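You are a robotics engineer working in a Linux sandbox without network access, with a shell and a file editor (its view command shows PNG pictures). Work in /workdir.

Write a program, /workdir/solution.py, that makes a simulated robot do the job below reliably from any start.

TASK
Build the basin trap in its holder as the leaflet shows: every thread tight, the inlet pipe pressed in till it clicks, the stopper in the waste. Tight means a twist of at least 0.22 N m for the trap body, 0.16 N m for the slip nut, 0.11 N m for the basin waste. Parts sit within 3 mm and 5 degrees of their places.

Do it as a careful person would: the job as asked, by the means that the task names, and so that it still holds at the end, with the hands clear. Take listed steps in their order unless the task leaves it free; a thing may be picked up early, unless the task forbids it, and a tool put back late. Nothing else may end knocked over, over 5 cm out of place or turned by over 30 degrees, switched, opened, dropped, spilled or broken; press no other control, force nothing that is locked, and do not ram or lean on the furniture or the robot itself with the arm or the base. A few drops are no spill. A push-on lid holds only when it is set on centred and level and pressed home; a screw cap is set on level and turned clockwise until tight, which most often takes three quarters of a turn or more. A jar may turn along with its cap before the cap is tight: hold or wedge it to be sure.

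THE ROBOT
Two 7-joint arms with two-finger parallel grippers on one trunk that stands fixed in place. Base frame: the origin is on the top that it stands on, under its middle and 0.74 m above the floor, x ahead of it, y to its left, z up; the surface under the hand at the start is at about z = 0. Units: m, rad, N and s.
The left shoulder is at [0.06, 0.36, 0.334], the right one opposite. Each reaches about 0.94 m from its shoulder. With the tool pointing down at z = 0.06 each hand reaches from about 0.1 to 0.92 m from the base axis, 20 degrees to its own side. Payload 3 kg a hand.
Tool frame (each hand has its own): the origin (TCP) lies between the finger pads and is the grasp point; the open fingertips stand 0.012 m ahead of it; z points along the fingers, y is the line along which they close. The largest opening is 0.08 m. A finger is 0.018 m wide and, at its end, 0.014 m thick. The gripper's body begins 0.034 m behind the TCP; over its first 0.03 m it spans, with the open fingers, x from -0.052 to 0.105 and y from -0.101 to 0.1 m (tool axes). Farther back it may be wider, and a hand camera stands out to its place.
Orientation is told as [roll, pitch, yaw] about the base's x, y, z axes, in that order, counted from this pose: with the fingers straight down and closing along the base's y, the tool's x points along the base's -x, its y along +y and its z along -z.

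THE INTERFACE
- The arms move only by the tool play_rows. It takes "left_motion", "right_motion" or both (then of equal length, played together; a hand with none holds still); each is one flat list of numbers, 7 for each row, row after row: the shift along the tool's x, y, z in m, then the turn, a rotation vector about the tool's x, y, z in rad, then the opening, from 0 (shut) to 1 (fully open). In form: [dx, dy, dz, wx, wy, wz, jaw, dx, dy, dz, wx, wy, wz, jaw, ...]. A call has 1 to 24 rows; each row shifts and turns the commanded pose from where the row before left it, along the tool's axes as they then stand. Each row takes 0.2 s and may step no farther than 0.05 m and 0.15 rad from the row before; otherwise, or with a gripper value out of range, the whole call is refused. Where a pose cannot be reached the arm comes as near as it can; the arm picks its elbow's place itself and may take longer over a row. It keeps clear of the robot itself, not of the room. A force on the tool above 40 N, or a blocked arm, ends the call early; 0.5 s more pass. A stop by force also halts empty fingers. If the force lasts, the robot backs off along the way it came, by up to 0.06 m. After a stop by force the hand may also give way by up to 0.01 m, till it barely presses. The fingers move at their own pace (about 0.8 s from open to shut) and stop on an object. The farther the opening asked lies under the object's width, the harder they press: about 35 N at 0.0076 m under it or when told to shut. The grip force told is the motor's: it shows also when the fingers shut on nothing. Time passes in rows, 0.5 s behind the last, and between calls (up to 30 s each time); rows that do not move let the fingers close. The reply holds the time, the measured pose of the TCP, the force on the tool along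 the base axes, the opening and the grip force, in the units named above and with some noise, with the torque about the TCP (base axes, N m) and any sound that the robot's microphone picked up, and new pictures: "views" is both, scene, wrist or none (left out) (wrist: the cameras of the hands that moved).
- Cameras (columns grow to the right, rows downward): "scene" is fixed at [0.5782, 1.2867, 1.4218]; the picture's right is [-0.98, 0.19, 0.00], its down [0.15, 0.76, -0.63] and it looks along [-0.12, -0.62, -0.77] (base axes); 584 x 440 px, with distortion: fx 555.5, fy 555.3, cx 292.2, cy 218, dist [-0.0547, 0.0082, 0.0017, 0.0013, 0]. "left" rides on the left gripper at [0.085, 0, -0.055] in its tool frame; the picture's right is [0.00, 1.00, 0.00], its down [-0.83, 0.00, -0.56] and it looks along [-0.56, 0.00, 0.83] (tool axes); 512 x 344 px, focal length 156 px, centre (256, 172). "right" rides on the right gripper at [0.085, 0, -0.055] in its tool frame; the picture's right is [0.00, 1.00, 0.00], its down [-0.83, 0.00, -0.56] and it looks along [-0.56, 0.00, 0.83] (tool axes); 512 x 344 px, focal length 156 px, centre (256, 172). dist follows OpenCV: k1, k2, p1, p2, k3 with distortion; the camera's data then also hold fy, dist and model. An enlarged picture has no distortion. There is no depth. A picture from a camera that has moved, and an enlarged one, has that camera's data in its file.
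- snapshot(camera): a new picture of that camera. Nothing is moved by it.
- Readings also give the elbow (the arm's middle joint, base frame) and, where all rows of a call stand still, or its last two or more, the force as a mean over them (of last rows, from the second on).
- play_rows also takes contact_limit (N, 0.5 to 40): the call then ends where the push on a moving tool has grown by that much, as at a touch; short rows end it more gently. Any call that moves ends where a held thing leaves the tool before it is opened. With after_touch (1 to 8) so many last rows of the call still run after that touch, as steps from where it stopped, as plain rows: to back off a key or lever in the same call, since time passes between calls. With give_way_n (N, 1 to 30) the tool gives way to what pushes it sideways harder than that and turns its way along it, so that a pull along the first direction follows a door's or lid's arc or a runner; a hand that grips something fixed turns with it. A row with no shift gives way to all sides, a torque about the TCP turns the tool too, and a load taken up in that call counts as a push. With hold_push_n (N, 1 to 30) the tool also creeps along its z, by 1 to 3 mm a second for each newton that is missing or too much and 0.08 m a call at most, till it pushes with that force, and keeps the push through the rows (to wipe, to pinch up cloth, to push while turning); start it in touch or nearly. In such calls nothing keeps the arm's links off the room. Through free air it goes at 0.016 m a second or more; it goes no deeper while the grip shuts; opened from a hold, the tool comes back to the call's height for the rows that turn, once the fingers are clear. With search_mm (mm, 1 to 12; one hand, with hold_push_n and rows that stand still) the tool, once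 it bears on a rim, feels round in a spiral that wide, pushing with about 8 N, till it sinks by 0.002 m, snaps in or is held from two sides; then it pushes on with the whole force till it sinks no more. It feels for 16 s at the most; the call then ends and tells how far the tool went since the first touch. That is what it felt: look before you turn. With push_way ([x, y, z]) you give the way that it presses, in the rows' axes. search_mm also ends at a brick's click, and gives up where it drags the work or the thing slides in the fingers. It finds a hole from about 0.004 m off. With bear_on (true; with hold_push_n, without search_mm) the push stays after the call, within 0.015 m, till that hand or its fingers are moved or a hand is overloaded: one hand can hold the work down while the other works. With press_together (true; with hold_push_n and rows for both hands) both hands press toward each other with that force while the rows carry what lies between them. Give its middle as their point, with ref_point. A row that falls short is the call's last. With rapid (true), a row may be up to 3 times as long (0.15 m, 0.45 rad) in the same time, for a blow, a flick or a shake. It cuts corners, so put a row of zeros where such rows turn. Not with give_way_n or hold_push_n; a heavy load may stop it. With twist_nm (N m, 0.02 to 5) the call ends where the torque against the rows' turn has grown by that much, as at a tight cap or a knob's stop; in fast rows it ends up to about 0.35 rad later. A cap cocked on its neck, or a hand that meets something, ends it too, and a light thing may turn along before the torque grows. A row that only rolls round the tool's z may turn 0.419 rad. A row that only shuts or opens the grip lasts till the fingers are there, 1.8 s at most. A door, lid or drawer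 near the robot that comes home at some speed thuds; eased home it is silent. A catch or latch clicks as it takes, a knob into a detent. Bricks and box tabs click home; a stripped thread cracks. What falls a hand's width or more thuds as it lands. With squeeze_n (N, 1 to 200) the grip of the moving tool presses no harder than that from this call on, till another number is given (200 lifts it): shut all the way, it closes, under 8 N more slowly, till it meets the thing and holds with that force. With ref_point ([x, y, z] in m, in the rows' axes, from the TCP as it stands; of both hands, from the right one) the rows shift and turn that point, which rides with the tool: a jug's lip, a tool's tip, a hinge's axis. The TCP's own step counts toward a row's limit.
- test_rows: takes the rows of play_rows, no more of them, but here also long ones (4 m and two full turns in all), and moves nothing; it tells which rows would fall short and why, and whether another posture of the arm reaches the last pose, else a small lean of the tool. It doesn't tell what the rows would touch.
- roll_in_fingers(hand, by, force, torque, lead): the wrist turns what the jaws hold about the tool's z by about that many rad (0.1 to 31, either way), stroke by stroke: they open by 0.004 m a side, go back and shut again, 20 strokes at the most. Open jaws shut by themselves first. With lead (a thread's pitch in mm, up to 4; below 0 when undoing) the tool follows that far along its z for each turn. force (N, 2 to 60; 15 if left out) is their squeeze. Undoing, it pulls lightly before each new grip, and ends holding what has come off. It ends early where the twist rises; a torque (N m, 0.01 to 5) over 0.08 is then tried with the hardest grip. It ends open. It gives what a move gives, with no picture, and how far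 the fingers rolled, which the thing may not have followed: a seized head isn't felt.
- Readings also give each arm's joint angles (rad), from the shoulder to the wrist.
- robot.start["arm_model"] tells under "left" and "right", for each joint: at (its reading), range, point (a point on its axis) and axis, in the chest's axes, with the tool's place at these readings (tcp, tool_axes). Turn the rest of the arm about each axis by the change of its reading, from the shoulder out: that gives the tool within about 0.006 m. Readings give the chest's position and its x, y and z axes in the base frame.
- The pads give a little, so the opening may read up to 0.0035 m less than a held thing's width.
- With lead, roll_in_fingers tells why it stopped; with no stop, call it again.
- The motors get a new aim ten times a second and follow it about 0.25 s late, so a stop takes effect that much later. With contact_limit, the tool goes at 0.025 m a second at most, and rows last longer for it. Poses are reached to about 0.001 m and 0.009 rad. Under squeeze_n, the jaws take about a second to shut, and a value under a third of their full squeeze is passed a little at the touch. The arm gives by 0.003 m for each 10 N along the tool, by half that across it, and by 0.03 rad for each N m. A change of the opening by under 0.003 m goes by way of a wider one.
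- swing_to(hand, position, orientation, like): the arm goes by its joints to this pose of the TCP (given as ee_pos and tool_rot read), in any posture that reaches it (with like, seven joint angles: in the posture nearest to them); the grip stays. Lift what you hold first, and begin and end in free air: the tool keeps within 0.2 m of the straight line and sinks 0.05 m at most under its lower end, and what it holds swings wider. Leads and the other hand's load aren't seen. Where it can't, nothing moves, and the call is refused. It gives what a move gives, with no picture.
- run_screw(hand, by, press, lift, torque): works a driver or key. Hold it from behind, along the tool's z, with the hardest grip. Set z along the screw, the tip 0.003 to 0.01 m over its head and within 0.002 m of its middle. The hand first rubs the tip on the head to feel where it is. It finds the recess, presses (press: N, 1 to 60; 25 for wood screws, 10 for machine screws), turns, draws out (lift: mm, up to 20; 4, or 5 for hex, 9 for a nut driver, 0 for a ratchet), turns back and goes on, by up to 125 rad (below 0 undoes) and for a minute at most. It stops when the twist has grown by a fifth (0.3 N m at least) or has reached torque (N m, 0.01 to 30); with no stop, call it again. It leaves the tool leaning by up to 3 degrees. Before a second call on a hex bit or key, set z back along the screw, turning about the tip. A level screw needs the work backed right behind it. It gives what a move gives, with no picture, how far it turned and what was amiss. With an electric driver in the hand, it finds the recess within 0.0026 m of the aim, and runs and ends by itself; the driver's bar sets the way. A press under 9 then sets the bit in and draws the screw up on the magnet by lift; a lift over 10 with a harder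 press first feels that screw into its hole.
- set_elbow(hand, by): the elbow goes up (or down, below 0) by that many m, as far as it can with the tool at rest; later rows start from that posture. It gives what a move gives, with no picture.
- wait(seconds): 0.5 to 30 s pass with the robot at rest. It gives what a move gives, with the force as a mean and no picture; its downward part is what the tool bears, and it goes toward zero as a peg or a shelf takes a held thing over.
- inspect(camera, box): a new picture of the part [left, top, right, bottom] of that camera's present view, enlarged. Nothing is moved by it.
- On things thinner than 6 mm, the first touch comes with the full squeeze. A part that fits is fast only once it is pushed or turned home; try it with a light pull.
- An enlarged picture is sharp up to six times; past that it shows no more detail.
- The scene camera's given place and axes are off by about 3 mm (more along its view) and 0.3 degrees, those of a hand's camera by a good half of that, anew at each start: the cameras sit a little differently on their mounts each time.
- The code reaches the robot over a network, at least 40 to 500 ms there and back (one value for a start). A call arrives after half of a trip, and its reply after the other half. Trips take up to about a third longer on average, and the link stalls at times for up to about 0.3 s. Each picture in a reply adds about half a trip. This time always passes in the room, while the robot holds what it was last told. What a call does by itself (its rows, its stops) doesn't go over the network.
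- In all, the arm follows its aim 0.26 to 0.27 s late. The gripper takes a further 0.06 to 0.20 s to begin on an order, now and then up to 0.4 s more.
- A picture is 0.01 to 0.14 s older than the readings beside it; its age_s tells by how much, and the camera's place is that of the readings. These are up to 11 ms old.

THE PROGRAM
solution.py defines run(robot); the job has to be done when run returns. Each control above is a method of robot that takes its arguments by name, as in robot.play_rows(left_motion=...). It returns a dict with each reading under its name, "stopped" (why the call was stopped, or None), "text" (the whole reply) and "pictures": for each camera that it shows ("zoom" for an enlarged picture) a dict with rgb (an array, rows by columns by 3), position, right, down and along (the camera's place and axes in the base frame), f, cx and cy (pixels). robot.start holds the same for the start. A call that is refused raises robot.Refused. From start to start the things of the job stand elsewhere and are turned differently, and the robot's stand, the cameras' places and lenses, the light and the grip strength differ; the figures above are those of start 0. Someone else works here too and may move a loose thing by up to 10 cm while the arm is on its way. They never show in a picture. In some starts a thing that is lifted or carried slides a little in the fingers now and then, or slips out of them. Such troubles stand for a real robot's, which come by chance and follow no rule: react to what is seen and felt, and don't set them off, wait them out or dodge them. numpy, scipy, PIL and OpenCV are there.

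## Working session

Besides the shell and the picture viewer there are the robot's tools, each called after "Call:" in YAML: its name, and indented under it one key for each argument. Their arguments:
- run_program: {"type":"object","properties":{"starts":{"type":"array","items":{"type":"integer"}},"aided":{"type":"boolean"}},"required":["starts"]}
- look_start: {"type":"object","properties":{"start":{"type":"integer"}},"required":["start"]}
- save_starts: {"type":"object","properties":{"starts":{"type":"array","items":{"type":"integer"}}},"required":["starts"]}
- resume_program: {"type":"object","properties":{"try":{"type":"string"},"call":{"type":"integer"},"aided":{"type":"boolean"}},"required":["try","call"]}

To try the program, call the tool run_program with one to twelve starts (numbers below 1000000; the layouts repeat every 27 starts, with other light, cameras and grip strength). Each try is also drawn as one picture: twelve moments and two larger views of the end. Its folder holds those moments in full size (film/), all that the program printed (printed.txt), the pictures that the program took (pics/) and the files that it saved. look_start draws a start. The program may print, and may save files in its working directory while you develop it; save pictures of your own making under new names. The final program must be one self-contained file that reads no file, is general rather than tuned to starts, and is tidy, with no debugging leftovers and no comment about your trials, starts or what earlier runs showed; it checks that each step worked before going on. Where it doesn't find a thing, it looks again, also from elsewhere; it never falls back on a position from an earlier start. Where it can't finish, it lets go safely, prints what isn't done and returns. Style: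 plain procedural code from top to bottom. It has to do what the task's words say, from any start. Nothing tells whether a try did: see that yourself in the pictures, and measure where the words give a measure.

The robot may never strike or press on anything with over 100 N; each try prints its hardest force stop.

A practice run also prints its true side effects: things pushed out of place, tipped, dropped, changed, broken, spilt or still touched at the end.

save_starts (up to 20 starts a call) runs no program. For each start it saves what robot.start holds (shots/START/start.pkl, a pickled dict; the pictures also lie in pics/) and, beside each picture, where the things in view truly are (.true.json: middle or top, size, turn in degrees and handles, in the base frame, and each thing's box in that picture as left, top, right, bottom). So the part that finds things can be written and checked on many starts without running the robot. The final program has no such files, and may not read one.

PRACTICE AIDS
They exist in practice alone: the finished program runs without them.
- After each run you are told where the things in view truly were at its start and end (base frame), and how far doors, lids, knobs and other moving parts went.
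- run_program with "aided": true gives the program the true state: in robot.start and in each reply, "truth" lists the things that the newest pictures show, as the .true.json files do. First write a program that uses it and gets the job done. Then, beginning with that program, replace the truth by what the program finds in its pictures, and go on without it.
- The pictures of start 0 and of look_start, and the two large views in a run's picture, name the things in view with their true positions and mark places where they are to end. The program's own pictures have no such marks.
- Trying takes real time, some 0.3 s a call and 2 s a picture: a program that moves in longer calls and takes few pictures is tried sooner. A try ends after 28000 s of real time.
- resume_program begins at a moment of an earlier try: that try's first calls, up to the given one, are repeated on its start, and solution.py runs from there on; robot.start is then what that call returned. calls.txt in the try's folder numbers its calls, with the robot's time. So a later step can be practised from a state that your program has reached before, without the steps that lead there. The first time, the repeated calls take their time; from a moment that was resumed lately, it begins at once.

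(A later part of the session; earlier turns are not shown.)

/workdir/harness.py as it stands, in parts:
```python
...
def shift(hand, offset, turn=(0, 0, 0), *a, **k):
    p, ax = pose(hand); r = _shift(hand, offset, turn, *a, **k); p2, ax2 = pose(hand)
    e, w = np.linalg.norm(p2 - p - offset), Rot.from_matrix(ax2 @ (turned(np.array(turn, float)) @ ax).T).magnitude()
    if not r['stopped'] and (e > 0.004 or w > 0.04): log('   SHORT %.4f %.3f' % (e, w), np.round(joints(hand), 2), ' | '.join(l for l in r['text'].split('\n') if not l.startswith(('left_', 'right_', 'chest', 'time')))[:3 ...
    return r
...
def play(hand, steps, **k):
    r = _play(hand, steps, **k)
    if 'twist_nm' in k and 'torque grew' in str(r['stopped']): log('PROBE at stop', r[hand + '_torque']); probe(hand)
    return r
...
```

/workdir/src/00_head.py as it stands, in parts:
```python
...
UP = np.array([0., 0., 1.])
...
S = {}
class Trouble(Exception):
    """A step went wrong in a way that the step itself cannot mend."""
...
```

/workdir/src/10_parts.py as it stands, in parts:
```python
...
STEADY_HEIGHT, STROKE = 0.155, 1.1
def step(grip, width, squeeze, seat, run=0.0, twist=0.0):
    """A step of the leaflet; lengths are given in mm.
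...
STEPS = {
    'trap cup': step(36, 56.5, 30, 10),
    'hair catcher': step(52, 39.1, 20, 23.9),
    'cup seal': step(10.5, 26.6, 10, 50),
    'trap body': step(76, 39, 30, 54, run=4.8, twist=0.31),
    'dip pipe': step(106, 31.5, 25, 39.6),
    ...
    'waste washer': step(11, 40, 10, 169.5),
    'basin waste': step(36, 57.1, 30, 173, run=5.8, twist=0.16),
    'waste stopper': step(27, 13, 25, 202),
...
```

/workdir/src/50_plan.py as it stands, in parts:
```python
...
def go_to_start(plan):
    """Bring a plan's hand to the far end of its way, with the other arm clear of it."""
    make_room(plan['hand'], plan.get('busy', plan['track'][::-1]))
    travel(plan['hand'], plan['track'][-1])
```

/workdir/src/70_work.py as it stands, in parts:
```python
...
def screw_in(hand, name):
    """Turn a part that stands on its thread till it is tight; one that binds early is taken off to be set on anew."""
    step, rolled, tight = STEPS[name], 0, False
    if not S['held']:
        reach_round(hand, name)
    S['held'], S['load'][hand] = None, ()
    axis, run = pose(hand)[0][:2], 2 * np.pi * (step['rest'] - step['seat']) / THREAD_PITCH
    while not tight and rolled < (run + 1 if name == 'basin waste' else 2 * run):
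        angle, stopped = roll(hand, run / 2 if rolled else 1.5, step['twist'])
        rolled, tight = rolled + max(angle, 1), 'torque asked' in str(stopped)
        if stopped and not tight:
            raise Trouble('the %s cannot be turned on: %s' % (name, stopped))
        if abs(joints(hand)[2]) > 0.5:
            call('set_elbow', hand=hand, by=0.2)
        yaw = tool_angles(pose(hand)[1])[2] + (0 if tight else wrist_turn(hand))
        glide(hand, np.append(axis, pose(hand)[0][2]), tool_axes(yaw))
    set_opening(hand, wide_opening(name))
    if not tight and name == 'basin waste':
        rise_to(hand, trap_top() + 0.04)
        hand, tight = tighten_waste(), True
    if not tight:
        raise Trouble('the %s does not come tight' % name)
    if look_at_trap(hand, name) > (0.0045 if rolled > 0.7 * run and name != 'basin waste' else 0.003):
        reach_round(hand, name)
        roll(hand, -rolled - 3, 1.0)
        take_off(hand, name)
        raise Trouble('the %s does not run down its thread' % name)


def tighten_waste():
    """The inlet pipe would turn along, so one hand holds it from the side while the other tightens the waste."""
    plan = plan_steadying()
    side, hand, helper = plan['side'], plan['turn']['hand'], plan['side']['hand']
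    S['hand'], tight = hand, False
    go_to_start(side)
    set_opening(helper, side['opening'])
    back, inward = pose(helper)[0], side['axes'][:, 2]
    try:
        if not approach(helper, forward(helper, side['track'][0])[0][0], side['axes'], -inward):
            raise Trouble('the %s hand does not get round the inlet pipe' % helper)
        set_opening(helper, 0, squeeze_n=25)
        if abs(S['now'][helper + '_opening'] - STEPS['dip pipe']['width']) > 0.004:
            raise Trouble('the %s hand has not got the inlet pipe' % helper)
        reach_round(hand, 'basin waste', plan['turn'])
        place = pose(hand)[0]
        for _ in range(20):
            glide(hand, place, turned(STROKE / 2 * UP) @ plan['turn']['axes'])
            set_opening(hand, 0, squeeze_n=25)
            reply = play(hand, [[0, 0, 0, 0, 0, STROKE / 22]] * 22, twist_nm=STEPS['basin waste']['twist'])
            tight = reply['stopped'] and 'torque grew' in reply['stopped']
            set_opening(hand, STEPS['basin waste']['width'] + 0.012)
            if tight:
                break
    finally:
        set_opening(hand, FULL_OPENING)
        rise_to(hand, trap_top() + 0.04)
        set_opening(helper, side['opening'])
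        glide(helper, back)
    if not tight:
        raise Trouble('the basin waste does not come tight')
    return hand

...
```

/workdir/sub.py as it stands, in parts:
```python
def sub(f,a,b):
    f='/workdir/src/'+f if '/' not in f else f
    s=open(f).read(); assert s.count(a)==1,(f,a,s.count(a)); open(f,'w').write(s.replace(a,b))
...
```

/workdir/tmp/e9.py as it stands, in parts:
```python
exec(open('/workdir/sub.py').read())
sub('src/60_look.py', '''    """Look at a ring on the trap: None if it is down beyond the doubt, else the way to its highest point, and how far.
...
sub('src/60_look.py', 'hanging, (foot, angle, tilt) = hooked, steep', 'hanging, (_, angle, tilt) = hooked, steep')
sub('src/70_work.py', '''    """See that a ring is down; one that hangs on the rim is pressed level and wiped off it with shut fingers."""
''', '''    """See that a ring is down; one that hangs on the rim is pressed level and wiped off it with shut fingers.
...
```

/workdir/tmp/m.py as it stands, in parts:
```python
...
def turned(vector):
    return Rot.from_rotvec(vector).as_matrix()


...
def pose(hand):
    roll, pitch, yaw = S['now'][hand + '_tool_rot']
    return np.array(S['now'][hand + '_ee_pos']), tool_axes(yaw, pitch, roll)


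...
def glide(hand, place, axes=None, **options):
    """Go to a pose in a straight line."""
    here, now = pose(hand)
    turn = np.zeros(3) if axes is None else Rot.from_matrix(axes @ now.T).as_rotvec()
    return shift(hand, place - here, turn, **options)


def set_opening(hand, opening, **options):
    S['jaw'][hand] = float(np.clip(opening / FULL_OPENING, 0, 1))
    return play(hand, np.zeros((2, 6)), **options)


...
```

```bash
cd /workdir; python3 - <<'E'
exec(open('/workdir/sub.py').read())
sub('70_work.py', '''        place = pose(hand)[0]
        for _ in range(20):
            glide(hand, place, turned(STROKE / 2 * UP) @ plan['turn']['axes'])
            set_opening(hand, 0, squeeze_n=25)
            reply = play(hand, [[0, 0, 0, 0, 0, STROKE / 22]] * 22, twist_nm=STEPS['basin waste']['twist'])
            tight = reply['stopped'] and 'torque grew' in reply['stopped']
            set_opening(hand, STEPS['basin waste']['width'] + 0.012)
            if tight:
                break
''', '''        for back_stroke in [STROKE / 2] + [STROKE] * 17:
            shift(hand, 0 * UP, back_stroke * UP)
            set_opening(hand, 0, squeeze_n=step['squeeze'])
            stopped = play(hand, [[0, 0, 0, 0, 0, STROKE / 22]] * 22, twist_nm=step['twist'])['stopped']
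            set_opening(hand, step['width'] + 0.012)
            if stopped:
                break
''')
sub('70_work.py', '''    S['hand'], tight = hand, False
    go_to_start(side)''', '''    S['hand'], step = hand, STEPS['basin waste']
    go_to_start(side)''')
sub('70_work.py', '''    if not tight:
        raise Trouble('the basin waste does not come tight')
    return hand''', '''    if 'torque grew' not in str(stopped):
        raise Trouble('the basin waste does not come tight')
    return hand''')
sub('70_work.py', "set_opening(helper, 0, squeeze_n=25)", "set_opening(helper, 0, squeeze_n=30)")
sub('10_parts.py', "run=5.8, twist=0.16)", "run=5.8, twist=0.2)")
E
sed -n 286,318p src/70_work.py; for r in runs/04[0-6]_*; do echo -n "$r: "; awk '/== tighten_waste/{f=1} f&&/on_trap basin/{printf "h=%.4f ", $4} f&&/twist_nm/{n++} END{print "strokes", n}' $r/log.txt 2>/dev/null; done
```

```text
def tighten_waste():
    """The inlet pipe would turn along, so one hand holds it from the side while the other tightens the waste."""
    plan = plan_steadying()
    side, hand, helper = plan['side'], plan['turn']['hand'], plan['side']['hand']
    S['hand'], step = hand, STEPS['basin waste']
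    go_to_start(side)
    set_opening(helper, side['opening'])
    back, inward = pose(helper)[0], side['axes'][:, 2]
    try:
        if not approach(helper, forward(helper, side['track'][0])[0][0], side['axes'], -inward):
            raise Trouble('the %s hand does not get round the inlet pipe' % helper)
        set_opening(helper, 0, squeeze_n=30)
        if abs(S['now'][helper + '_opening'] - STEPS['dip pipe']['width']) > 0.004:
            raise Trouble('the %s hand has not got the inlet pipe' % helper)
        reach_round(hand, 'basin waste', plan['turn'])
        for back_stroke in [STROKE / 2] + [STROKE] * 17:
            shift(hand, 0 * UP, back_stroke * UP)
            set_opening(hand, 0, squeeze_n=step['squeeze'])
            stopped = play(hand, [[0, 0, 0, 0, 0, STROKE / 22]] * 22, twist_nm=step['twist'])['stopped']
            set_opening(hand, step['width'] + 0.012)
            if stopped:
                break
    finally:
        set_opening(hand, FULL_OPENING)
        rise_to(hand, trap_top() + 0.04)
        set_opening(helper, side['opening'])
        glide(helper, back)
    if 'torque grew' not in str(stopped):
        raise Trouble('the basin waste does not come tight')
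    return hand


def put_on(hand, name):
runs/040_start3: runs/040_start4: runs/041_start29: strokes 
runs/041_start32: h=0.0030 h=-0.0002 strokes 7
runs/041_start35: h=0.0007 h=-0.0011 strokes 5
runs/041_start37: h=0.0022 h=0.0002 strokes 6
runs/042_start29: strokes 
runs/043_start29: strokes 
runs/044_start29: strokes 
runs/045_start29: h=0.0021 h=-0.0010 strokes 3
runs/045_start38: h=0.0030 h=-0.0000 strokes 8
runs/045_start40: h=0.0026 h=0.0002 strokes 7
runs/045_start41: h=0.0027 h=-0.0007 strokes 8
runs/046_start43: h=0.0024 h=0.0001 h=0.0004 h=-0.0005 h=-0.0021 strokes 21
runs/046_start45: h=0.0006 h=-0.0004 strokes 4
runs/046_start46: h=0.0024 h=-0.0005 strokes 7
runs/046_start68: h=0.0024 h=-0.0010 strokes 6
```

```bash
cd /workdir; cat src/00_head.py src/20_kin.py src/40_see.py
```

```text
import cv2
import numpy as np
from scipy.spatial.transform import Rotation as Rot

HANDS = ('left', 'right')
UP = np.array([0., 0., 1.])
TOOL_DOWN = np.diag([-1., 1., -1.])
FULL_OPENING, FINGERTIP, FINGER_WIDTH = 0.08, 0.012, 0.018
# The turns of the tool about the vertical, and its leans about the closing line, among which plans choose.
YAWS, LEANS = np.radians(np.arange(0, 360, 15)), (0, 0.3, -0.3, 0.6, -0.6, -0.8, 0.85, 1.0, 1.25)

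# What the program knows at the moment: the robot, its last readings and the things on the table.
S = {}


class Trouble(Exception):
    """A step went wrong in a way that the step itself cannot mend."""


class Missing(Trouble):
    """A part is not where it was held or put."""

# ---------------------------------------------------------------- geometry of the robot

# Balls that fill the right arm (the left is its mirror image): link, place from the shoulder at zero angles, radius.
LINK_BALLS = np.array([
    [1, 0, 0, -.17, .06], [1, 0, -.01, -.11, .062], [1, 0, -.045, -.055, .06], [1, 0, -.07, 0, .062],
    [2, 0, 0, 0, .06], [2, 0, .07, 0, .062], [2, 0, .045, .055, .06], [2, 0, .01, .11, .062], [2, 0, 0, .17, .06],
    [3, 0, 0, .22, .058], [3, .035, .03, .27, .056], [3, .0825, .055, .316, .058],
    [4, .0825, -.055, .316, .058], [4, .04, -.03, .365, .056], [4, 0, 0, .415, .058],
    [5, 0, 0, .47, .058], [5, 0, .04, .525, .052], [5, 0, .072, .585, .042], [5, 0, .085, .64, .042],
    [5, 0, .075, .7, .056], [6, 0, 0, .7, .054], [6, -.045, 0, .695, .05], [6, -.088, 0, .66, .05],
    [6, -.088, 0, .715, .047], [7, -.088, 0, .76, .046], [7, -.088, 0, .79, .046]])
# Balls that fill the gripper's body and its camera, in the tool frame.
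HAND_BALLS = np.array(
    [[0, y, -.058, .025] for y in np.linspace(-.075, .075, 7)]
    + [[0, y, -.088, .031] for y in np.linspace(-.072, .072, 5)]
    + [[0, y, z, r] for y, z, r in ((-.088, -.048, .016), (.088, -.048, .016), (-.06, -.125, .03), (.06, -.125, .03))]
    + [[-.036, y, z, .02] for y in (-.014, .014) for z in (-.058, -.08)]
    + [[.09, 0, -.062, .022], [.06, 0, -.08, .014]])
# Balls that fill the feet of both arms and the mast between them, in the base frame.
STAND_BALLS = np.array(
    [[x, side * .36 + y, z, r] for side in (1, -1)
     for x, y, z, r in ((.06, 0, .03, .072), (.06, 0, .1, .066), (-.02, 0, .05, .084), (.01, .06, .01, .034),
                        (.01, -.06, .01, .034), (.06, 0, .18, .064))]
    + [[0, 0, .025, .056], [0, 0, .07, .042]]
    + [[x, y, .1, .018] for x in (-.09, -.05, .02, .045, .068) for y in (-.014, .014)]
    + [[-.226 * (z - .11), 0, z, .028] for z in np.arange(.13, 1.1, .04)])
SHOULDERS = np.array([[.06, .36, .33], [.06, -.36, .33]])
# The robot's own control keeps an arm out of a cylinder round each foot (radius, top), and this far from the other.
FOOT_GUARD, ARM_GAP = (0.108, 0.19), 0.024


def unit(v):
    return v / np.linalg.norm(v, axis=-1, keepdims=True)


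def heading(angle):
    return np.stack([np.cos(angle), np.sin(angle), 0 * angle], -1)


def bearing(vector):
    return np.arctan2(vector[..., 1], vector[..., 0])


def wrap(angle, period=2 * np.pi):
    return (angle + period / 2) % period - period / 2


def turned(vector):
    return Rot.from_rotvec(vector).as_matrix()


def tool_axes(yaw, pitch=0.0, roll=0.0):
    """Tool axes for the angles as the robot tells them."""
    return Rot.from_euler('xyz', np.stack(np.broadcast_arrays(roll, pitch, yaw), -1)).as_matrix() @ TOOL_DOWN


def tool_angles(axes):
    return Rot.from_matrix(axes @ TOOL_DOWN).as_euler('xyz')


def load_arm(start, hand):
    """The arm's joints and tool in the base frame with all angles at zero."""
    model = start['arm_model'][hand]
    turn, shift, points, axes = np.eye(3), np.array(start['chest position'], float), [], []
    for point, axis, angle in zip(np.array(model['point']), unit(np.array(model['axis'])), model['at']):
        points.append(turn @ point + shift)
        axes.append(turn @ axis)
        back = turned(-angle * axis)
        shift, turn = shift + turn @ (point - back @ point), turn @ back
    mirror = [1, -1 if hand == 'left' else 1, 1]
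    return dict(points=np.array(points), axes=np.array(axes), range=np.array(model['range']),
                cross=np.array([np.cross(np.eye(3), axis) for axis in axes]),
                tcp=turn @ model['tcp'] + shift, tool=turn @ np.array(model['tool_axes']).T,
                balls=LINK_BALLS[:, 1:4] * mirror + points[0])


def forward(hand, q):
    """For rows of joint angles: the TCP, the tool axes, and each link's turn and shift."""
    arm, q = S['arm'][hand], np.atleast_2d(q)
    turn, shift, turns, shifts = np.eye(3)[None], np.zeros((1, 3)), [], []
    for i, (k, point) in enumerate(zip(arm['cross'], arm['points'])):
        angle = q[:, i, None, None]
        step = np.eye(3) + np.sin(angle) * k + (1 - np.cos(angle)) * (k @ k)
        shift, turn = shift + (turn @ (point - step @ point)[..., None])[..., 0], turn @ step
        turns.append(turn)
        shifts.append(shift)
    return turn @ arm['tcp'] + shift, turn @ arm['tool'], np.stack(turns, 1), np.stack(shifts, 1)


def inverse(hand, place, axes, q, rounds=30, margin=0.05):
    """Joint angles near the rows of q that reach the poses, and which of them do."""
    arm, q = S['arm'][hand], np.array(np.atleast_2d(q), float)
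    low, high = arm['range'][:, 0] + margin, arm['range'][:, 1] - margin
    for left in range(rounds, -1, -1):
        q = np.clip(q, low, high)
        tcp, tool, turns, shifts = forward(hand, q)
        error = np.hstack([place - tcp, 0.3 * Rot.from_matrix(axes @ tool.transpose(0, 2, 1)).as_rotvec()])
        done = np.linalg.norm(error, axis=1) < 5e-4
        if left == 0 or done.all():
            return q, done
        axis = np.einsum('nkij,kj->nki', turns, arm['axes'])
        lever = tcp[:, None] - np.einsum('nkij,kj->nki', turns, arm['points']) - shifts
        jacobian = np.concatenate([np.cross(axis, lever), 0.3 * axis], 2)
        for _ in range(2):
            square = jacobian.transpose(0, 2, 1) @ jacobian + 4e-4 * np.eye(6)
            step = (jacobian @ np.linalg.solve(square, error[..., None]))[..., 0]
            jacobian = jacobian * ~((q <= low) & (step < 0) | (q >= high) & (step > 0))[..., None]
        q = q + step * np.minimum(1, 0.5 / (np.abs(step).max(1, keepdims=True) + 1e-9))


def postures(hand, place, axes, tries=6):
    """Several elbow-up postures for each pose: the index of the pose and the joint angles."""
    arm, side = S['arm'][hand], -1 if hand == 'left' else 1
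    axes = axes.reshape(-1, 3, 3)
    index = np.repeat(np.arange(len(axes)), tries)
    place, axes = np.broadcast_to(place, (len(axes), 3))[index], axes[index]
    wrist = place - 0.2 * axes[:, :, 2] - arm['points'][0]
    swing, reach, yaw = bearing(wrist), np.hypot(wrist[:, 0], wrist[:, 1]), bearing(axes[:, :, 1]) - np.pi / 2
    middle = arm['range'][6].mean()
    q = np.tile([0., 0., 0., 0., 0., 1., 0.], (len(index), 1))
    q[:, 0], q[:, 1], q[:, 3] = side * swing, 2.2 * reach - 0.9, 3.6 - 3 * reach
    q[:, 6] = middle + wrap(side * (swing - yaw) - middle)
    scatter = S['random'].normal(size=q.shape) * [.7, .5, .7, .1, .7, .3, .5]
    scatter[::tries] = 0
    q, done = inverse(hand, place, axes, q + scatter)
    return index[done], q[done]


def awkwardness(hand, q):
    """How far postures are from an upright elbow with room left in every joint."""
    limits = S['arm'][hand]['range']
    room = np.minimum(q - limits[:, 0], limits[:, 1] - q)
    elbow = robot_balls(hand, q, 0)[0][:, 11:13, 2].mean(1)
    return (0.25 * (q[:, 2] ** 2 + q[:, 4] ** 2) + 12 * (np.maximum(0.3 - room, 0) ** 2).sum(1)
            + 8 * np.maximum(0.5 - elbow, 0) + 3 * np.maximum(0.95 - q[:, 3], 0))


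def robot_balls(hand, q, opening, load=()):
    """Middles and radii of the balls that fill an arm, its gripper, its fingers and its load."""
    tcp, tool, turns, shifts = forward(hand, q)
    link = LINK_BALLS[:, 0].astype(int) - 1
    fingers = [[0, side * (opening / 2 + y), z, r] for side in (1, -1)
               for y, z, r in ((.006, .001, .011), (.012, -.02, .014))]
    local = np.vstack([HAND_BALLS, fingers, *load])
    middles = np.concatenate([np.einsum('nbij,bj->nbi', turns[:, link], S['arm'][hand]['balls']) + shifts[:, link],
                              np.einsum('nij,bj->nbi', tool, local[:, :3]) + tcp[:, None]], 1)
    return middles, np.concatenate([LINK_BALLS[:, 4], local[:, 3]])


def ball_gap(middles, radii, others, other_radii):
    """The least gap, for each row, between two sets of balls."""
    square = ((middles ** 2).sum(-1)[..., None] + (others ** 2).sum(-1)[..., None, :]
              - 2 * middles @ np.swapaxes(others, -1, -2))
    return (np.sqrt(np.maximum(square, 0)) - radii[:, None] - other_radii).min((1, 2))


def cylinder_gap(middles, radii, x, y, radius, top):
    """The least gap, for each row, between balls and an upright cylinder."""
    out, over = np.hypot(middles[..., 0] - x, middles[..., 1] - y) - radius, middles[..., 2] - top
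    return (np.hypot(np.maximum(out, 0), np.maximum(over, 0)) + np.minimum(np.maximum(out, over), 0) - radii).min(1)


def clearance(hand, q, opening, load=(), skip=(), alone=False):
    """The least gap, for each posture, to the robot itself, the room and the things not in skip."""
    middles, radii = robot_balls(hand, q, opening, load)
    body, other = slice(len(LINK_BALLS), len(LINK_BALLS) + len(HAND_BALLS)), other_hand(hand)
    theirs, their_radii = robot_balls(other, joints(other), FULL_OPENING, S['load'][other])
    if alone:
        theirs, their_radii = SHOULDERS[None, [HANDS.index(other)]], np.array([0.058])
    gaps = [2 * (ball_gap(middles, radii, theirs[0], their_radii) - ARM_GAP),
            ball_gap(middles[:, 19:], radii[19:], middles[:, :9], radii[:9]) - 0.01,
            2 * ((middles[:, 9:body.stop, 2] - radii[9:body.stop]).min(1) - 0.005)]
    gaps += [3 * (np.abs(middles[:, body] - barred).max((1, 2)) - 0.012) for barred in S['barred']]
    middles, radii = middles[:, 9:], radii[9:]
    gaps.append(ball_gap(middles, radii, STAND_BALLS[:, :3], STAND_BALLS[:, 3]) - 0.005)
    gaps += [3 * cylinder_gap(middles, radii, x, y, *FOOT_GUARD) for x, y, _ in SHOULDERS]
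    gaps += [cylinder_gap(middles, radii, *cylinder) for name, cylinder in obstacles() if name not in skip]
    gaps += [((middles @ planes[:, :3].T - planes[:, 3]).max(-1) - radii).min(1) for planes in S['solids'].values()]
    return np.min(gaps, 0)


def other_hand(hand):
    return HANDS[1 - HANDS.index(hand)]

# ---------------------------------------------------------------- pictures

def view_of(hand, picture):
    """A picture with its camera's data and the places of the arms when it was taken."""
    return dict(hand=hand, place=np.array(picture['position']), rgb=np.array(picture['rgb'], np.float32),
                axes=np.array([picture['right'], picture['down'], picture['along']]).T, f=picture['f'],
                middle=np.array([picture['cx'], picture['cy']]) - 0.5, readings=S['now'])


def camera(view, error=None):
    """The true place and axes of a view's camera, given how it sits on its mount."""
    error = S['mount error'][view['hand']] if error is None else error
    return view['place'] + view['axes'] @ error[:3], view['axes'] @ turned(error[3:])


def project(view, points, error=None):
    place, axes = camera(view, error)
    local = (points - place) @ axes
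    return local[..., :2] / np.maximum(local[..., 2:], 1e-3) * view['f'] + view['middle']


def in_picture(view, pixels, border=1):
    return ((pixels > border) & (pixels < np.array(view['rgb'].shape[1::-1]) - 1 - border)).all(-1)


def sample(image, pixels):
    """The image's values at rows of places between pixels; zero outside."""
    flat = np.asarray(pixels, np.float32).reshape(-1, 2)
    padded = np.resize(flat, (len(flat) // 1024 + 1, 1024, 2))
    values = cv2.remap(image, padded, None, cv2.INTER_LINEAR).reshape(-1, *image.shape[2:])
    return values[:len(flat)].reshape(pixels.shape[:-1] + image.shape[2:])


def present_view(hand):
    """The wide view that the hand's camera has now, without a picture."""
    (tcp, axes), view = pose(hand), S['lens'][hand]
    return dict(view, place=tcp + axes @ view['place'], axes=axes @ view['axes'])


def snapshot(hand):
    return view_of(hand, call('snapshot', camera=hand)['pictures'][hand])


def enlarge(hand, box):
    return view_of(hand, call('inspect', camera=hand, box=[int(v) for v in box])['pictures']['zoom'])


def close_up(hand, points):
    """An enlarged picture that shows all of the points."""
    view = present_view(hand)
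    pixels, size = project(view, points), np.array(view['rgb'].shape[1::-1])
    half = size * np.clip((np.ptp(pixels, axis=0) / size).max(), 1 / 6, 1) / 2
    middle = np.clip((pixels.min(0) + pixels.max(0)) / 2, half, size - half)
    return enlarge(hand, [*(middle - half), *(middle + half)])


def cage(name, foot, axes, margin):
    """Points that enclose a part with a margin."""
    around = heading(np.linspace(0, 2 * np.pi, 12, endpoint=False)) * (PARTS[name]['radius'] + margin)
    return foot + np.vstack([around, around + PARTS[name]['height'] * UP]) @ axes.T


def hidden_by_robot(view, points, swell=0.004):
    """Which of the points lie behind the robot's arms, feet or mast as the view's camera sees them."""
    eye, readings = camera(view)[0], view['readings']
    balls = [robot_balls(hand, readings[hand + '_joint angles'], readings[hand + '_opening']) for hand in HANDS]
    middles = np.vstack([STAND_BALLS[:, :3]] + [ball[0][0] for ball in balls]) - eye
    radii = np.concatenate([STAND_BALLS[:, 3]] + [ball[1] for ball in balls]) + swell
    keep = np.linalg.norm(middles, axis=1) > radii + 0.01
    rays = points - eye
    length = np.linalg.norm(rays, axis=1, keepdims=True)
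    along = rays / length @ middles[keep].T
    nearest = np.clip(along, 0, length)
    return ((middles[keep] ** 2).sum(1) - 2 * nearest * along + nearest ** 2 < radii[keep] ** 2).any(1)


def ramp(value, low, high):
    return np.clip((value - low) / (high - low), 0, 1).astype(np.float32)


def colour_classes(rgb):
    """How much each pixel looks like each kind of thing, in a picture balanced on the table's colour."""
    total = rgb.sum(-1) + 12
    red, green, blue = np.moveaxis(rgb, -1, 0)
    blueness, greenness, light = (blue - red) / total, (2 * green - red - blue) / total, total / 234
    plain, lit = ramp(np.abs(greenness), 0.14, 0.08), ramp(light, 0.3, 0.5)
    table = ramp(blueness, 0.10, 0.16) * plain * ramp(light, 0.22, 0.36)
    groove = light / cv2.morphologyEx(light, cv2.MORPH_CLOSE, np.ones((9, 9)))
    grey = ramp(blueness, 0.16, 0.1) * ramp(blueness, -0.09, -0.04) * plain
    return dict(
        table=table, pale=grey * lit,
        chrome=np.maximum(1 - table, ramp(light, 1.4, 1.8)) * ramp(blueness, -0.2, -0.12) * lit * plain,
        teal=ramp(greenness, 0.07, 0.14) * ramp(blueness, 0.05, 0.12),
        black=np.maximum(ramp(light, 0.7, 0.5) * grey, ramp(groove, 0.85, 0.6) * plain * ramp(blueness, 0.16, 0.1)),
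        red=ramp(greenness, -0.07, -0.16) * ramp(blueness, -0.1, -0.2),
        blue=ramp(blueness, 0.22, 0.28) * ramp(greenness, 0.04, -0.02),
        wood=ramp(blueness, -0.03, -0.08) * ramp(greenness, -0.14, -0.08))
```

```bash
cd /workdir; cat src/45_fit.py
```

```text
# ---------------------------------------------------------------- measuring by edges

# The shares of a thing's lines that edges bear out in a fit that is taken, and in one that is beyond doubt.
GOOD_FIT, SURE_FIT = 0.52, 0.65
# The share of a chrome part that does not mirror the table.
CHROME_SHARE = 0.5
# How far a fit may move a part that stands level, and one that may lie in any pose.
STANDING, FALLEN = [0.003, 0.003, 0, 0, 0, 0, 0.007], [0.003, 0.003, 0.002, 0.08, 0.08, 0.1, 0.004]


def edge_field(view, blur=0.0):
    """Products of the picture's slopes, from which follows how sharp an edge is in any direction."""
    if 'field' not in view:
        smooth = cv2.GaussianBlur(np.sqrt(view['rgb'] + 4), (0, 0), 0.9)
        across, down = cv2.Sobel(smooth, -1, 1, 0, ksize=1), cv2.Sobel(smooth, -1, 0, 1, ksize=1)
        view['field'] = np.dstack([(a * b).sum(-1) for a, b in ((across, across), (across, down), (down, down))])
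    return cv2.GaussianBlur(view['field'], (0, 0), blur) if blur else view['field']


def sharpness(field, pixels, normals):
    """How much more the picture changes along the normals than across them."""
    xx, xy, yy = np.moveaxis(sample(field, pixels), -1, 0)
    x, y = normals[..., 0], normals[..., 1]
    return np.sqrt(np.maximum((xx - yy) * (x * x - y * y) + 4 * xy * x * y, 0))


def hidden_by_part(name, points, eye):
    """Which points lie behind a part; the points and the eye are given in the part's frame."""
    part = PARTS[name]
    if 'section' not in part:
        section = cv2.fillPoly(np.zeros((480, 140), np.uint8), [np.int32(np.round(part['outline'] * 4000)) + 1], 1)
        part['section'] = cv2.erode(np.column_stack([section[:, 1], section[:, 1:]]), np.ones((3, 3), np.uint8))
    rays = points[:, None] + np.arange(0.0015, 0.15, 0.0008)[:, None] * unit(eye - points)[:, None]
    hidden = sample(part['section'], np.dstack([np.hypot(rays[..., 0], rays[..., 1]), rays[..., 2]]) * 4000 + 1) > 0
    if name == 'trap body':
        for near, far, radius in OUTLET + [0.0003, -0.0003, -0.0003]:
            hidden |= ((rays[..., 0] > near) & (rays[..., 0] < far)
                       & (np.hypot(rays[..., 1], rays[..., 2] - OUTLET_HEIGHT) < radius))
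    return hidden.any(1)


def outlet_lines(eye):
    """Points on the rims and the contour of the trap body's outlet, with their directions."""
    axis, eye = np.eye(3)[0], eye - OUTLET_HEIGHT * UP
    around = np.roll(heading(np.linspace(0, 2 * np.pi, 40, endpoint=False)), 1, -1)
    points = [reach * axis + OUTLET[1, 2] * around for reach in OUTLET[1, :2]]
    directions = [np.cross(axis, around)] * 2
    for near, far, radius in OUTLET:
        for side in (1, -1):
            angle = np.arctan2(eye[2], eye[1]) + side * np.arccos(min(radius / np.hypot(*eye[1:]), 1))
            points.append(np.linspace(near, far, 8)[1:-1, None] * axis + radius * np.roll(heading(angle), 1))
            directions.append(np.tile(axis, (6, 1)))
    return np.vstack(points) + OUTLET_HEIGHT * UP, np.vstack(directions)


def hex_lines(eye):
    """Points on the lower edges of the cup's hex foot that face the eye, with their directions."""
    outward = np.repeat(heading(np.arange(6) * np.pi / 3), 12, 0)
    along = np.cross(UP, outward)
    points = HEX_FOOT * (outward + np.tile(np.linspace(-0.5, 0.5, 12), 6)[:, None] * along)
    facing = ((eye - points) * outward).sum(1) > 0
    return points[facing], along[facing]


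def round_lines(name, eye):
    """Points on the rims and the contour of a turned part, with their directions."""
    outline, around = PARTS[name]['outline'], heading(np.linspace(0, 2 * np.pi, 72, endpoint=False))
    points = [radius * around + height * UP for radius, height in PARTS[name]['rims']]
    directions = [np.cross(UP, around)] * len(points)
    distance, facing = np.hypot(*eye[:2]), bearing(eye)
    for low, high in zip(outline, outline[1:]):
        if high[1] - low[1] > 0.012 and abs(high[0] - low[0]) < 0.0004 and distance > 1.3 * low[0]:
            wall = np.linspace(low, high, int((high[1] - low[1]) / 0.003))[1:-1]
            for side in (1, -1):
                points.append(wall[:, :1] * heading(facing + side * np.arccos(low[0] / distance)) + wall[:, 1:] * UP)
                directions.append(np.tile(UP, (len(wall), 1)))
    return np.vstack(points), np.vstack(directions)


def holder_lines():
    """Points on the upper edges of the holder's socket and plate, with their directions."""
    corners = heading(np.radians(np.arange(30, 391, 60))) / np.cos(np.pi / 6)
    rings = [corners * apothem + HOLDER_TOP * UP for apothem in HOLDER_HEXAGONS]
    rings.append(np.array([(1, 1, 1), (-1, 1, 1), (-1, -1, 1), (1, -1, 1), (1, 1, 1)]) * HOLDER_PLATE)
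    sides = [(a, b) for ring in rings for a, b in zip(ring, ring[1:])]
    return (np.vstack([np.linspace(a, b, 16)[1:-1] for a, b in sides]),
            np.vstack([np.tile(unit(b - a), (14, 1)) for a, b in sides]))


def hidden_by_others(name, points, eye):
    """Which points of a thing lie behind the other parts near it."""
    hidden = np.zeros(len(points), bool)
    for other, thing in S['things'].items():
        if other != name and len(points) and np.linalg.norm(thing['foot'][:2] - points[0, :2]) < 0.12:
            inward = np.linalg.inv(thing['axes']).T
            hidden |= hidden_by_part(other, (points - thing['foot']) @ inward, (eye - thing['foot']) @ inward)
    return hidden


def seen_lines(view, name, foot, axes, lines=None):
    """The points of a thing's lines that nothing hides in a view, in its own frame, and their normals there."""
    eye = camera(view)[0]
    if name == 'holder':
        local, directions = holder_lines()
    else:
        own_eye = np.linalg.solve(axes, eye - foot)
        local, directions = lines(own_eye) if lines else round_lines(name, own_eye)
        seen = ~hidden_by_part(name, local, own_eye)
        local, directions = local[seen], directions[seen]
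    points = foot + local @ axes.T
    pixels = project(view, points)
    seen = in_picture(view, pixels, 3) & ~hidden_by_robot(view, points, 0.0) & ~hidden_by_others(name, points, eye)
    along = unit(project(view, points + 1e-4 * directions @ axes.T) - pixels + 1e-9)
    return local[seen], (along[:, ::-1] * [-1, 1])[seen]


def seek(views, name, foot, axes, reach):
    """The place within reach along the base axes at which a thing's lines lie best on edges, and how well."""
    lines = [seen_lines(view, name, foot, axes) for view in views]
    step = max(np.linalg.norm(reach) / 16, 0.0005)
    offsets = np.stack(np.meshgrid(*[np.arange(-int(r / step), int(r / step) + 1) * step for r in reach]), -1)
    feet = foot + offsets.reshape(-1, 3)
    scores = np.zeros(len(feet))
    for view, (local, normals) in zip(views, lines):
        blur = 0.3 * step * view['f'] / np.linalg.norm(foot - view['place'])
        pixels = project(view, feet[:, None] + local[::2] @ axes.T)
        scores += np.tanh(sharpness(edge_field(view, blur), pixels, normals[::2]) / 0.5).sum(1)
    return feet[scores.argmax()], scores.max() / max(sum(len(local[::2]) for local, _ in lines), 20)


def nearest_edges(view, pixels, normals, reach):
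    """How far along the normals the best near edge lies from each pixel, and how much to trust it."""
    offsets, rows = np.arange(-reach - 0.5, reach + 0.6, 0.5), np.arange(len(pixels))
    sharp = sharpness(edge_field(view, 0.6), pixels[:, None] + offsets[:, None] * normals[:, None], normals[:, None])
    peaks = (sharp[:, 1:-1] >= sharp[:, 2:]) & (sharp[:, 1:-1] >= sharp[:, :-2])
    best = np.argmax(peaks * sharp[:, 1:-1] * np.exp(-0.5 * (offsets[1:-1] / reach) ** 2), 1)
    window = np.clip(best[:, None] + 1 + np.arange(-4, 5), 0, len(offsets) - 1)
    top = sharp[rows, best + 1]
    mass = np.maximum(sharp[rows[:, None], window] - 0.75 * top[:, None], 0) + 1e-9
    return (mass * offsets[window]).sum(1) / mass.sum(1), peaks[rows, best] * ramp(top, 0.08, 0.5)


def fit(views, name, foot, axes, spread, reaches=(6, 4, 3, 3), about=None):
    """Adjust a thing's pose to the views' edges.

    Spread tells how far to trust, in this order: its place and its turn (in the frame given as about, else at its
    foot along the base axes), its width, and the place and the turn of the camera on its mount.
    Gives the foot, the axes, the mount's error and the share of the thing's lines that edges bear out.
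    """
    error, spread = S['mount error'][views[0]['hand']], np.pad(spread, (0, 13 - len(spread)))
    free, change = np.eye(13)[spread > 0], np.zeros(13)
    origin, frame = about or (foot, np.eye(3))

    def posed(change):
        turn = turned(frame @ change[3:6])
        return origin + frame @ change[:3] + turn @ (foot - origin), turn @ axes

    def pixels(change, view, local):
        place, turn = posed(change)
        return project(view, place + (local + change[6] * local * [1, 1, 0]) @ turn.T, error + change[7:])

    for reach in reaches:
        slopes, offsets, trust = [], [], []
        for view in views:
            local, normals = seen_lines(view, name, *posed(change))
            here = pixels(change, view, local)
            offset, weight = nearest_edges(view, here, normals, reach)
            slopes.append([((pixels(change + 1e-6 * one, view, local) - here) * normals).sum(1) / 1e-6 for one in free])
            offsets.append(offset)
            trust.append(weight)
        slopes, offsets, trust = np.hstack(slopes).T, np.hstack(offsets), np.hstack(trust)
        move, stiffness = np.zeros(len(free)), (free @ spread) ** -2.0
        for _ in range(6):
            weight = trust / (1 + ((offsets - slopes @ move) / (reach / 4)) ** 2) / 9
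            move = np.linalg.solve(slopes.T @ (slopes * weight[:, None]) + np.diag(stiffness),
                                   slopes.T @ (weight * offsets) - stiffness * (free @ change))
        change = change + move @ free
    borne_out = (np.sqrt(trust) * (np.abs(offsets - slopes @ move) < 1.5)).sum() / max(len(trust), 40)
    return *posed(change), error + change[7:], borne_out


def wide_reaches(view, foot, distance):
    """The reaches in pixels for a fit that may be off by a distance."""
    wide = max(distance * view['f'] / np.linalg.norm(foot - view['place']), 4)
    return wide, (wide + 4) / 2, 4, 3, 3


def likely_guesses(view, name, guesses, reach, weigh=lambda foot, axes: 1):
    """The few most promising of these guesses of a part's foot and axes, each moved within reach."""
    sought = [(*seek([view], name, *guess, reach), guess[1]) for guess in guesses]
    sought.sort(key=lambda one: -one[1] * weigh(one[0], one[2]))
    return [(foot, axes) for foot, _, axes in sought[:8]]


def fit_or_seek(view, name, guesses, reach, spread, about=None, tilt_cost=0.0):
    """Fit a part from the first of the guesses; if that is poor, a clearly better fit from any of them wins."""
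    def merit(one):
        return one[3] - tilt_cost * np.linalg.norm(one[1][:, 2] - guesses[0][1][:, 2])

    first = fit([view], name, *guesses[0], spread, wide_reaches(view, guesses[0][0], 0.0015), about)
    if first[3] > SURE_FIT:
        return first
    other = max((fit([view], name, *guess, spread, about=about)
                 for guess in likely_guesses(view, name, guesses, reach)), key=merit)
    return other if merit(other) > merit(first) + 0.12 else first


def likeness(view, name):
    """How much each pixel of a view has a part's colour."""
    classes = colour_classes(cv2.GaussianBlur(view['rgb'], (0, 0), 1) * S['balance'][view['hand']])
    return classes[PARTS[name]['colour']] * (1 - classes['wood'])


def surfaces(name, foot, axes):
    """A part's surfaces as grids of points; the second of the trap body's is its outlet."""
    around = heading(YAWS)
    grids = [[radius * around + height * UP for radius, height in PARTS[name]['outline']]]
    if name == 'trap body':
        grids.append([np.roll(radius * around + reach * UP, 1, -1) + OUTLET_HEIGHT * UP
                      for *ends, radius in OUTLET for reach in ends])
    return [foot + np.array(grid) @ axes.T for grid in grids]


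def outside_by(view, grids, place):
    """How far each pixel lies outside of what the surfaces cover, in metres at a place's distance; below 0 inside."""
    mask = np.zeros(view['rgb'].shape[:2], np.uint8)
    for grid in grids:
        pixels = np.int32(np.round(project(view, grid)))
        if (np.abs(pixels) < 5000).all():
            corners = [np.roll(pixels, step, (0, 1)) for step in ((0, 0), (0, 1), (1, 1), (1, 0))]
            for facet in np.stack(corners, 2).reshape(-1, 4, 2):
                cv2.fillConvexPoly(mask, facet, 1)
    pixels = cv2.distanceTransform(1 - mask, cv2.DIST_L2, 3) - cv2.distanceTransform(mask, cv2.DIST_L2, 3)
    return pixels * np.linalg.norm(place - view['place']) / view['f']


def clear_of_others(view, name, place):
    """Which pixels show no other known thing that could be taken for a part near this place."""
    grids = [grid for other, thing in S['things'].items() if other != name
             for grid in surfaces(other, thing['foot'], thing['axes'])]
    if PARTS[name]['colour'] in ('pale', 'chrome'):
        plate = np.array([(1, 1, 0), (-1, 1, 0), (-1, -1, 0), (1, -1, 0)]) * HOLDER_PLATE
        socket = heading(np.radians(np.arange(30, 360, 60))) * HOLDER_HEXAGONS[1] / np.cos(np.pi / 6)
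        grids += [np.array([placed(ring, S['holder'][None])[0] for ring in (rim, rim + top * UP, 0 * rim + top * UP)])
                  for rim, top in ((plate, HOLDER_PLATE[2]), (socket, HOLDER_TOP))]
    return outside_by(view, grids, place) > 0.003


def fit_fallen(view, name, middle, reach, known=()):
    """Fit a part that lies near a place in any pose, on the table or on the holder or the board there.

    The best fit is that whose lines lie on edges and whose colour ends at its outline; known poses have a start.
    """
    part = PARTS[name]
    under = max([top for thing, (x, y, radius, top) in obstacles() if thing in ('holder', 'board')
                 and np.hypot(middle[0] - x, middle[1] - y) < radius + part['radius']] + [0])
    poses = [(0, 0)] + [(np.pi, 0)] * (name not in (*SEALS, 'waste stopper'))
    poses += [(tilt, yaw) for tilt in part['lying'] for yaw in YAWS]
    poses += [(0.25, yaw) for yaw in YAWS[::3] if under]
    guesses = []
    for tilt, yaw in poses:
        axes = turned(yaw * UP) @ turned([0, tilt, 0])
        foot = middle - axes[:, 2] * part['height'] / 2
        guesses.append((np.append(foot[:2], foot_height(name, axes) + under / 2), axes))
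    colour, clear = likeness(view, name), clear_of_others(view, name, middle)

    def contrast(foot, axes):
        distance = outside_by(view, surfaces(name, foot, axes)[:1], middle)
        inside, outside = ((colour * clear)[band].sum() / max(clear[band].sum(), 0.3 * band.sum(), 1)
                           for band in (np.abs(distance - side) < 0.002 for side in (-0.0028, 0.0028)))
        return np.clip((inside - outside) / (CHROME_SHARE if part['colour'] == 'chrome' else 1), 0.01, 1)

    fits = [fit([view], name, *guess, FALLEN, wide_reaches(view, middle, 0.0035))
            for guess in [*known, *likely_guesses(view, name, guesses, (reach, reach, under / 2), contrast)]]
    merits = np.array([np.sqrt(quality * contrast(foot, axes)) for foot, axes, _, quality in fits])
    best = np.argmax(merits + 0.06 * (np.arange(len(fits)) < len(known)))
    return *fits[best][:2], merits[best]


def best_turn(views, name, lines, reach):
    """Turn a part about its own axis, within reach, to where the lines lie best on edges; gives how well they do."""
    thing, scores = S['things'][name], []
    turns = np.arange(-reach, reach, np.radians(1 if reach < 1 else 3))
    fields = [edge_field(view, 1.5) for view in views]
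    for turn in turns:
        axes, total, count = thing['axes'] @ turned(turn * UP), 0, 15
        for view, field in zip(views, fields):
            local, normals = seen_lines(view, name, thing['foot'], axes, lines)
            total += np.tanh(sharpness(field, project(view, thing['foot'] + local @ axes.T), normals) / 0.5).sum()
            count += len(local)
        scores.append(total / count)
    offsets = wrap(turns - turns[np.argmax(scores)], 2 * reach)
    weight = np.maximum(np.array(scores) - 0.8 * max(scores), 1e-9) * (np.abs(offsets) < 0.15)
    thing['axes'] = thing['axes'] @ turned((turns[np.argmax(scores)] + weight @ offsets / weight.sum()) * UP)
    return max(scores)


def best_ring(view, name, colour, poses):
    """Of poses of a ring, each as its foot, the bearing of its high side and its tilt, the one most in its colour."""
    outline, around = PARTS[name]['outline'], heading(np.linspace(0, 2 * np.pi, 30, endpoint=False))
    inset = outline.mean(0) + 0.6 * (outline - outline.mean(0))
    feet, angles, tilts = (np.array(values) for values in zip(*poses))
    axes = turned(tilts[:, None] * np.cross(heading(angles), UP))
    local = np.vstack([radius * around + height * UP for radius, height in inset])
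    points = feet[:, None] + local @ axes.swapaxes(1, 2)
    values, matches = sample(colour, project(view, points)), []
    for index in np.argsort(-values.sum(1))[:60]:
        seen = ~hidden_by_others(name, points[index], camera(view)[0])
        matches.append((values[index, seen].sum() / max(seen.sum(), 20), index))
    return max(matches)[0], poses[max(matches)[1]]
```

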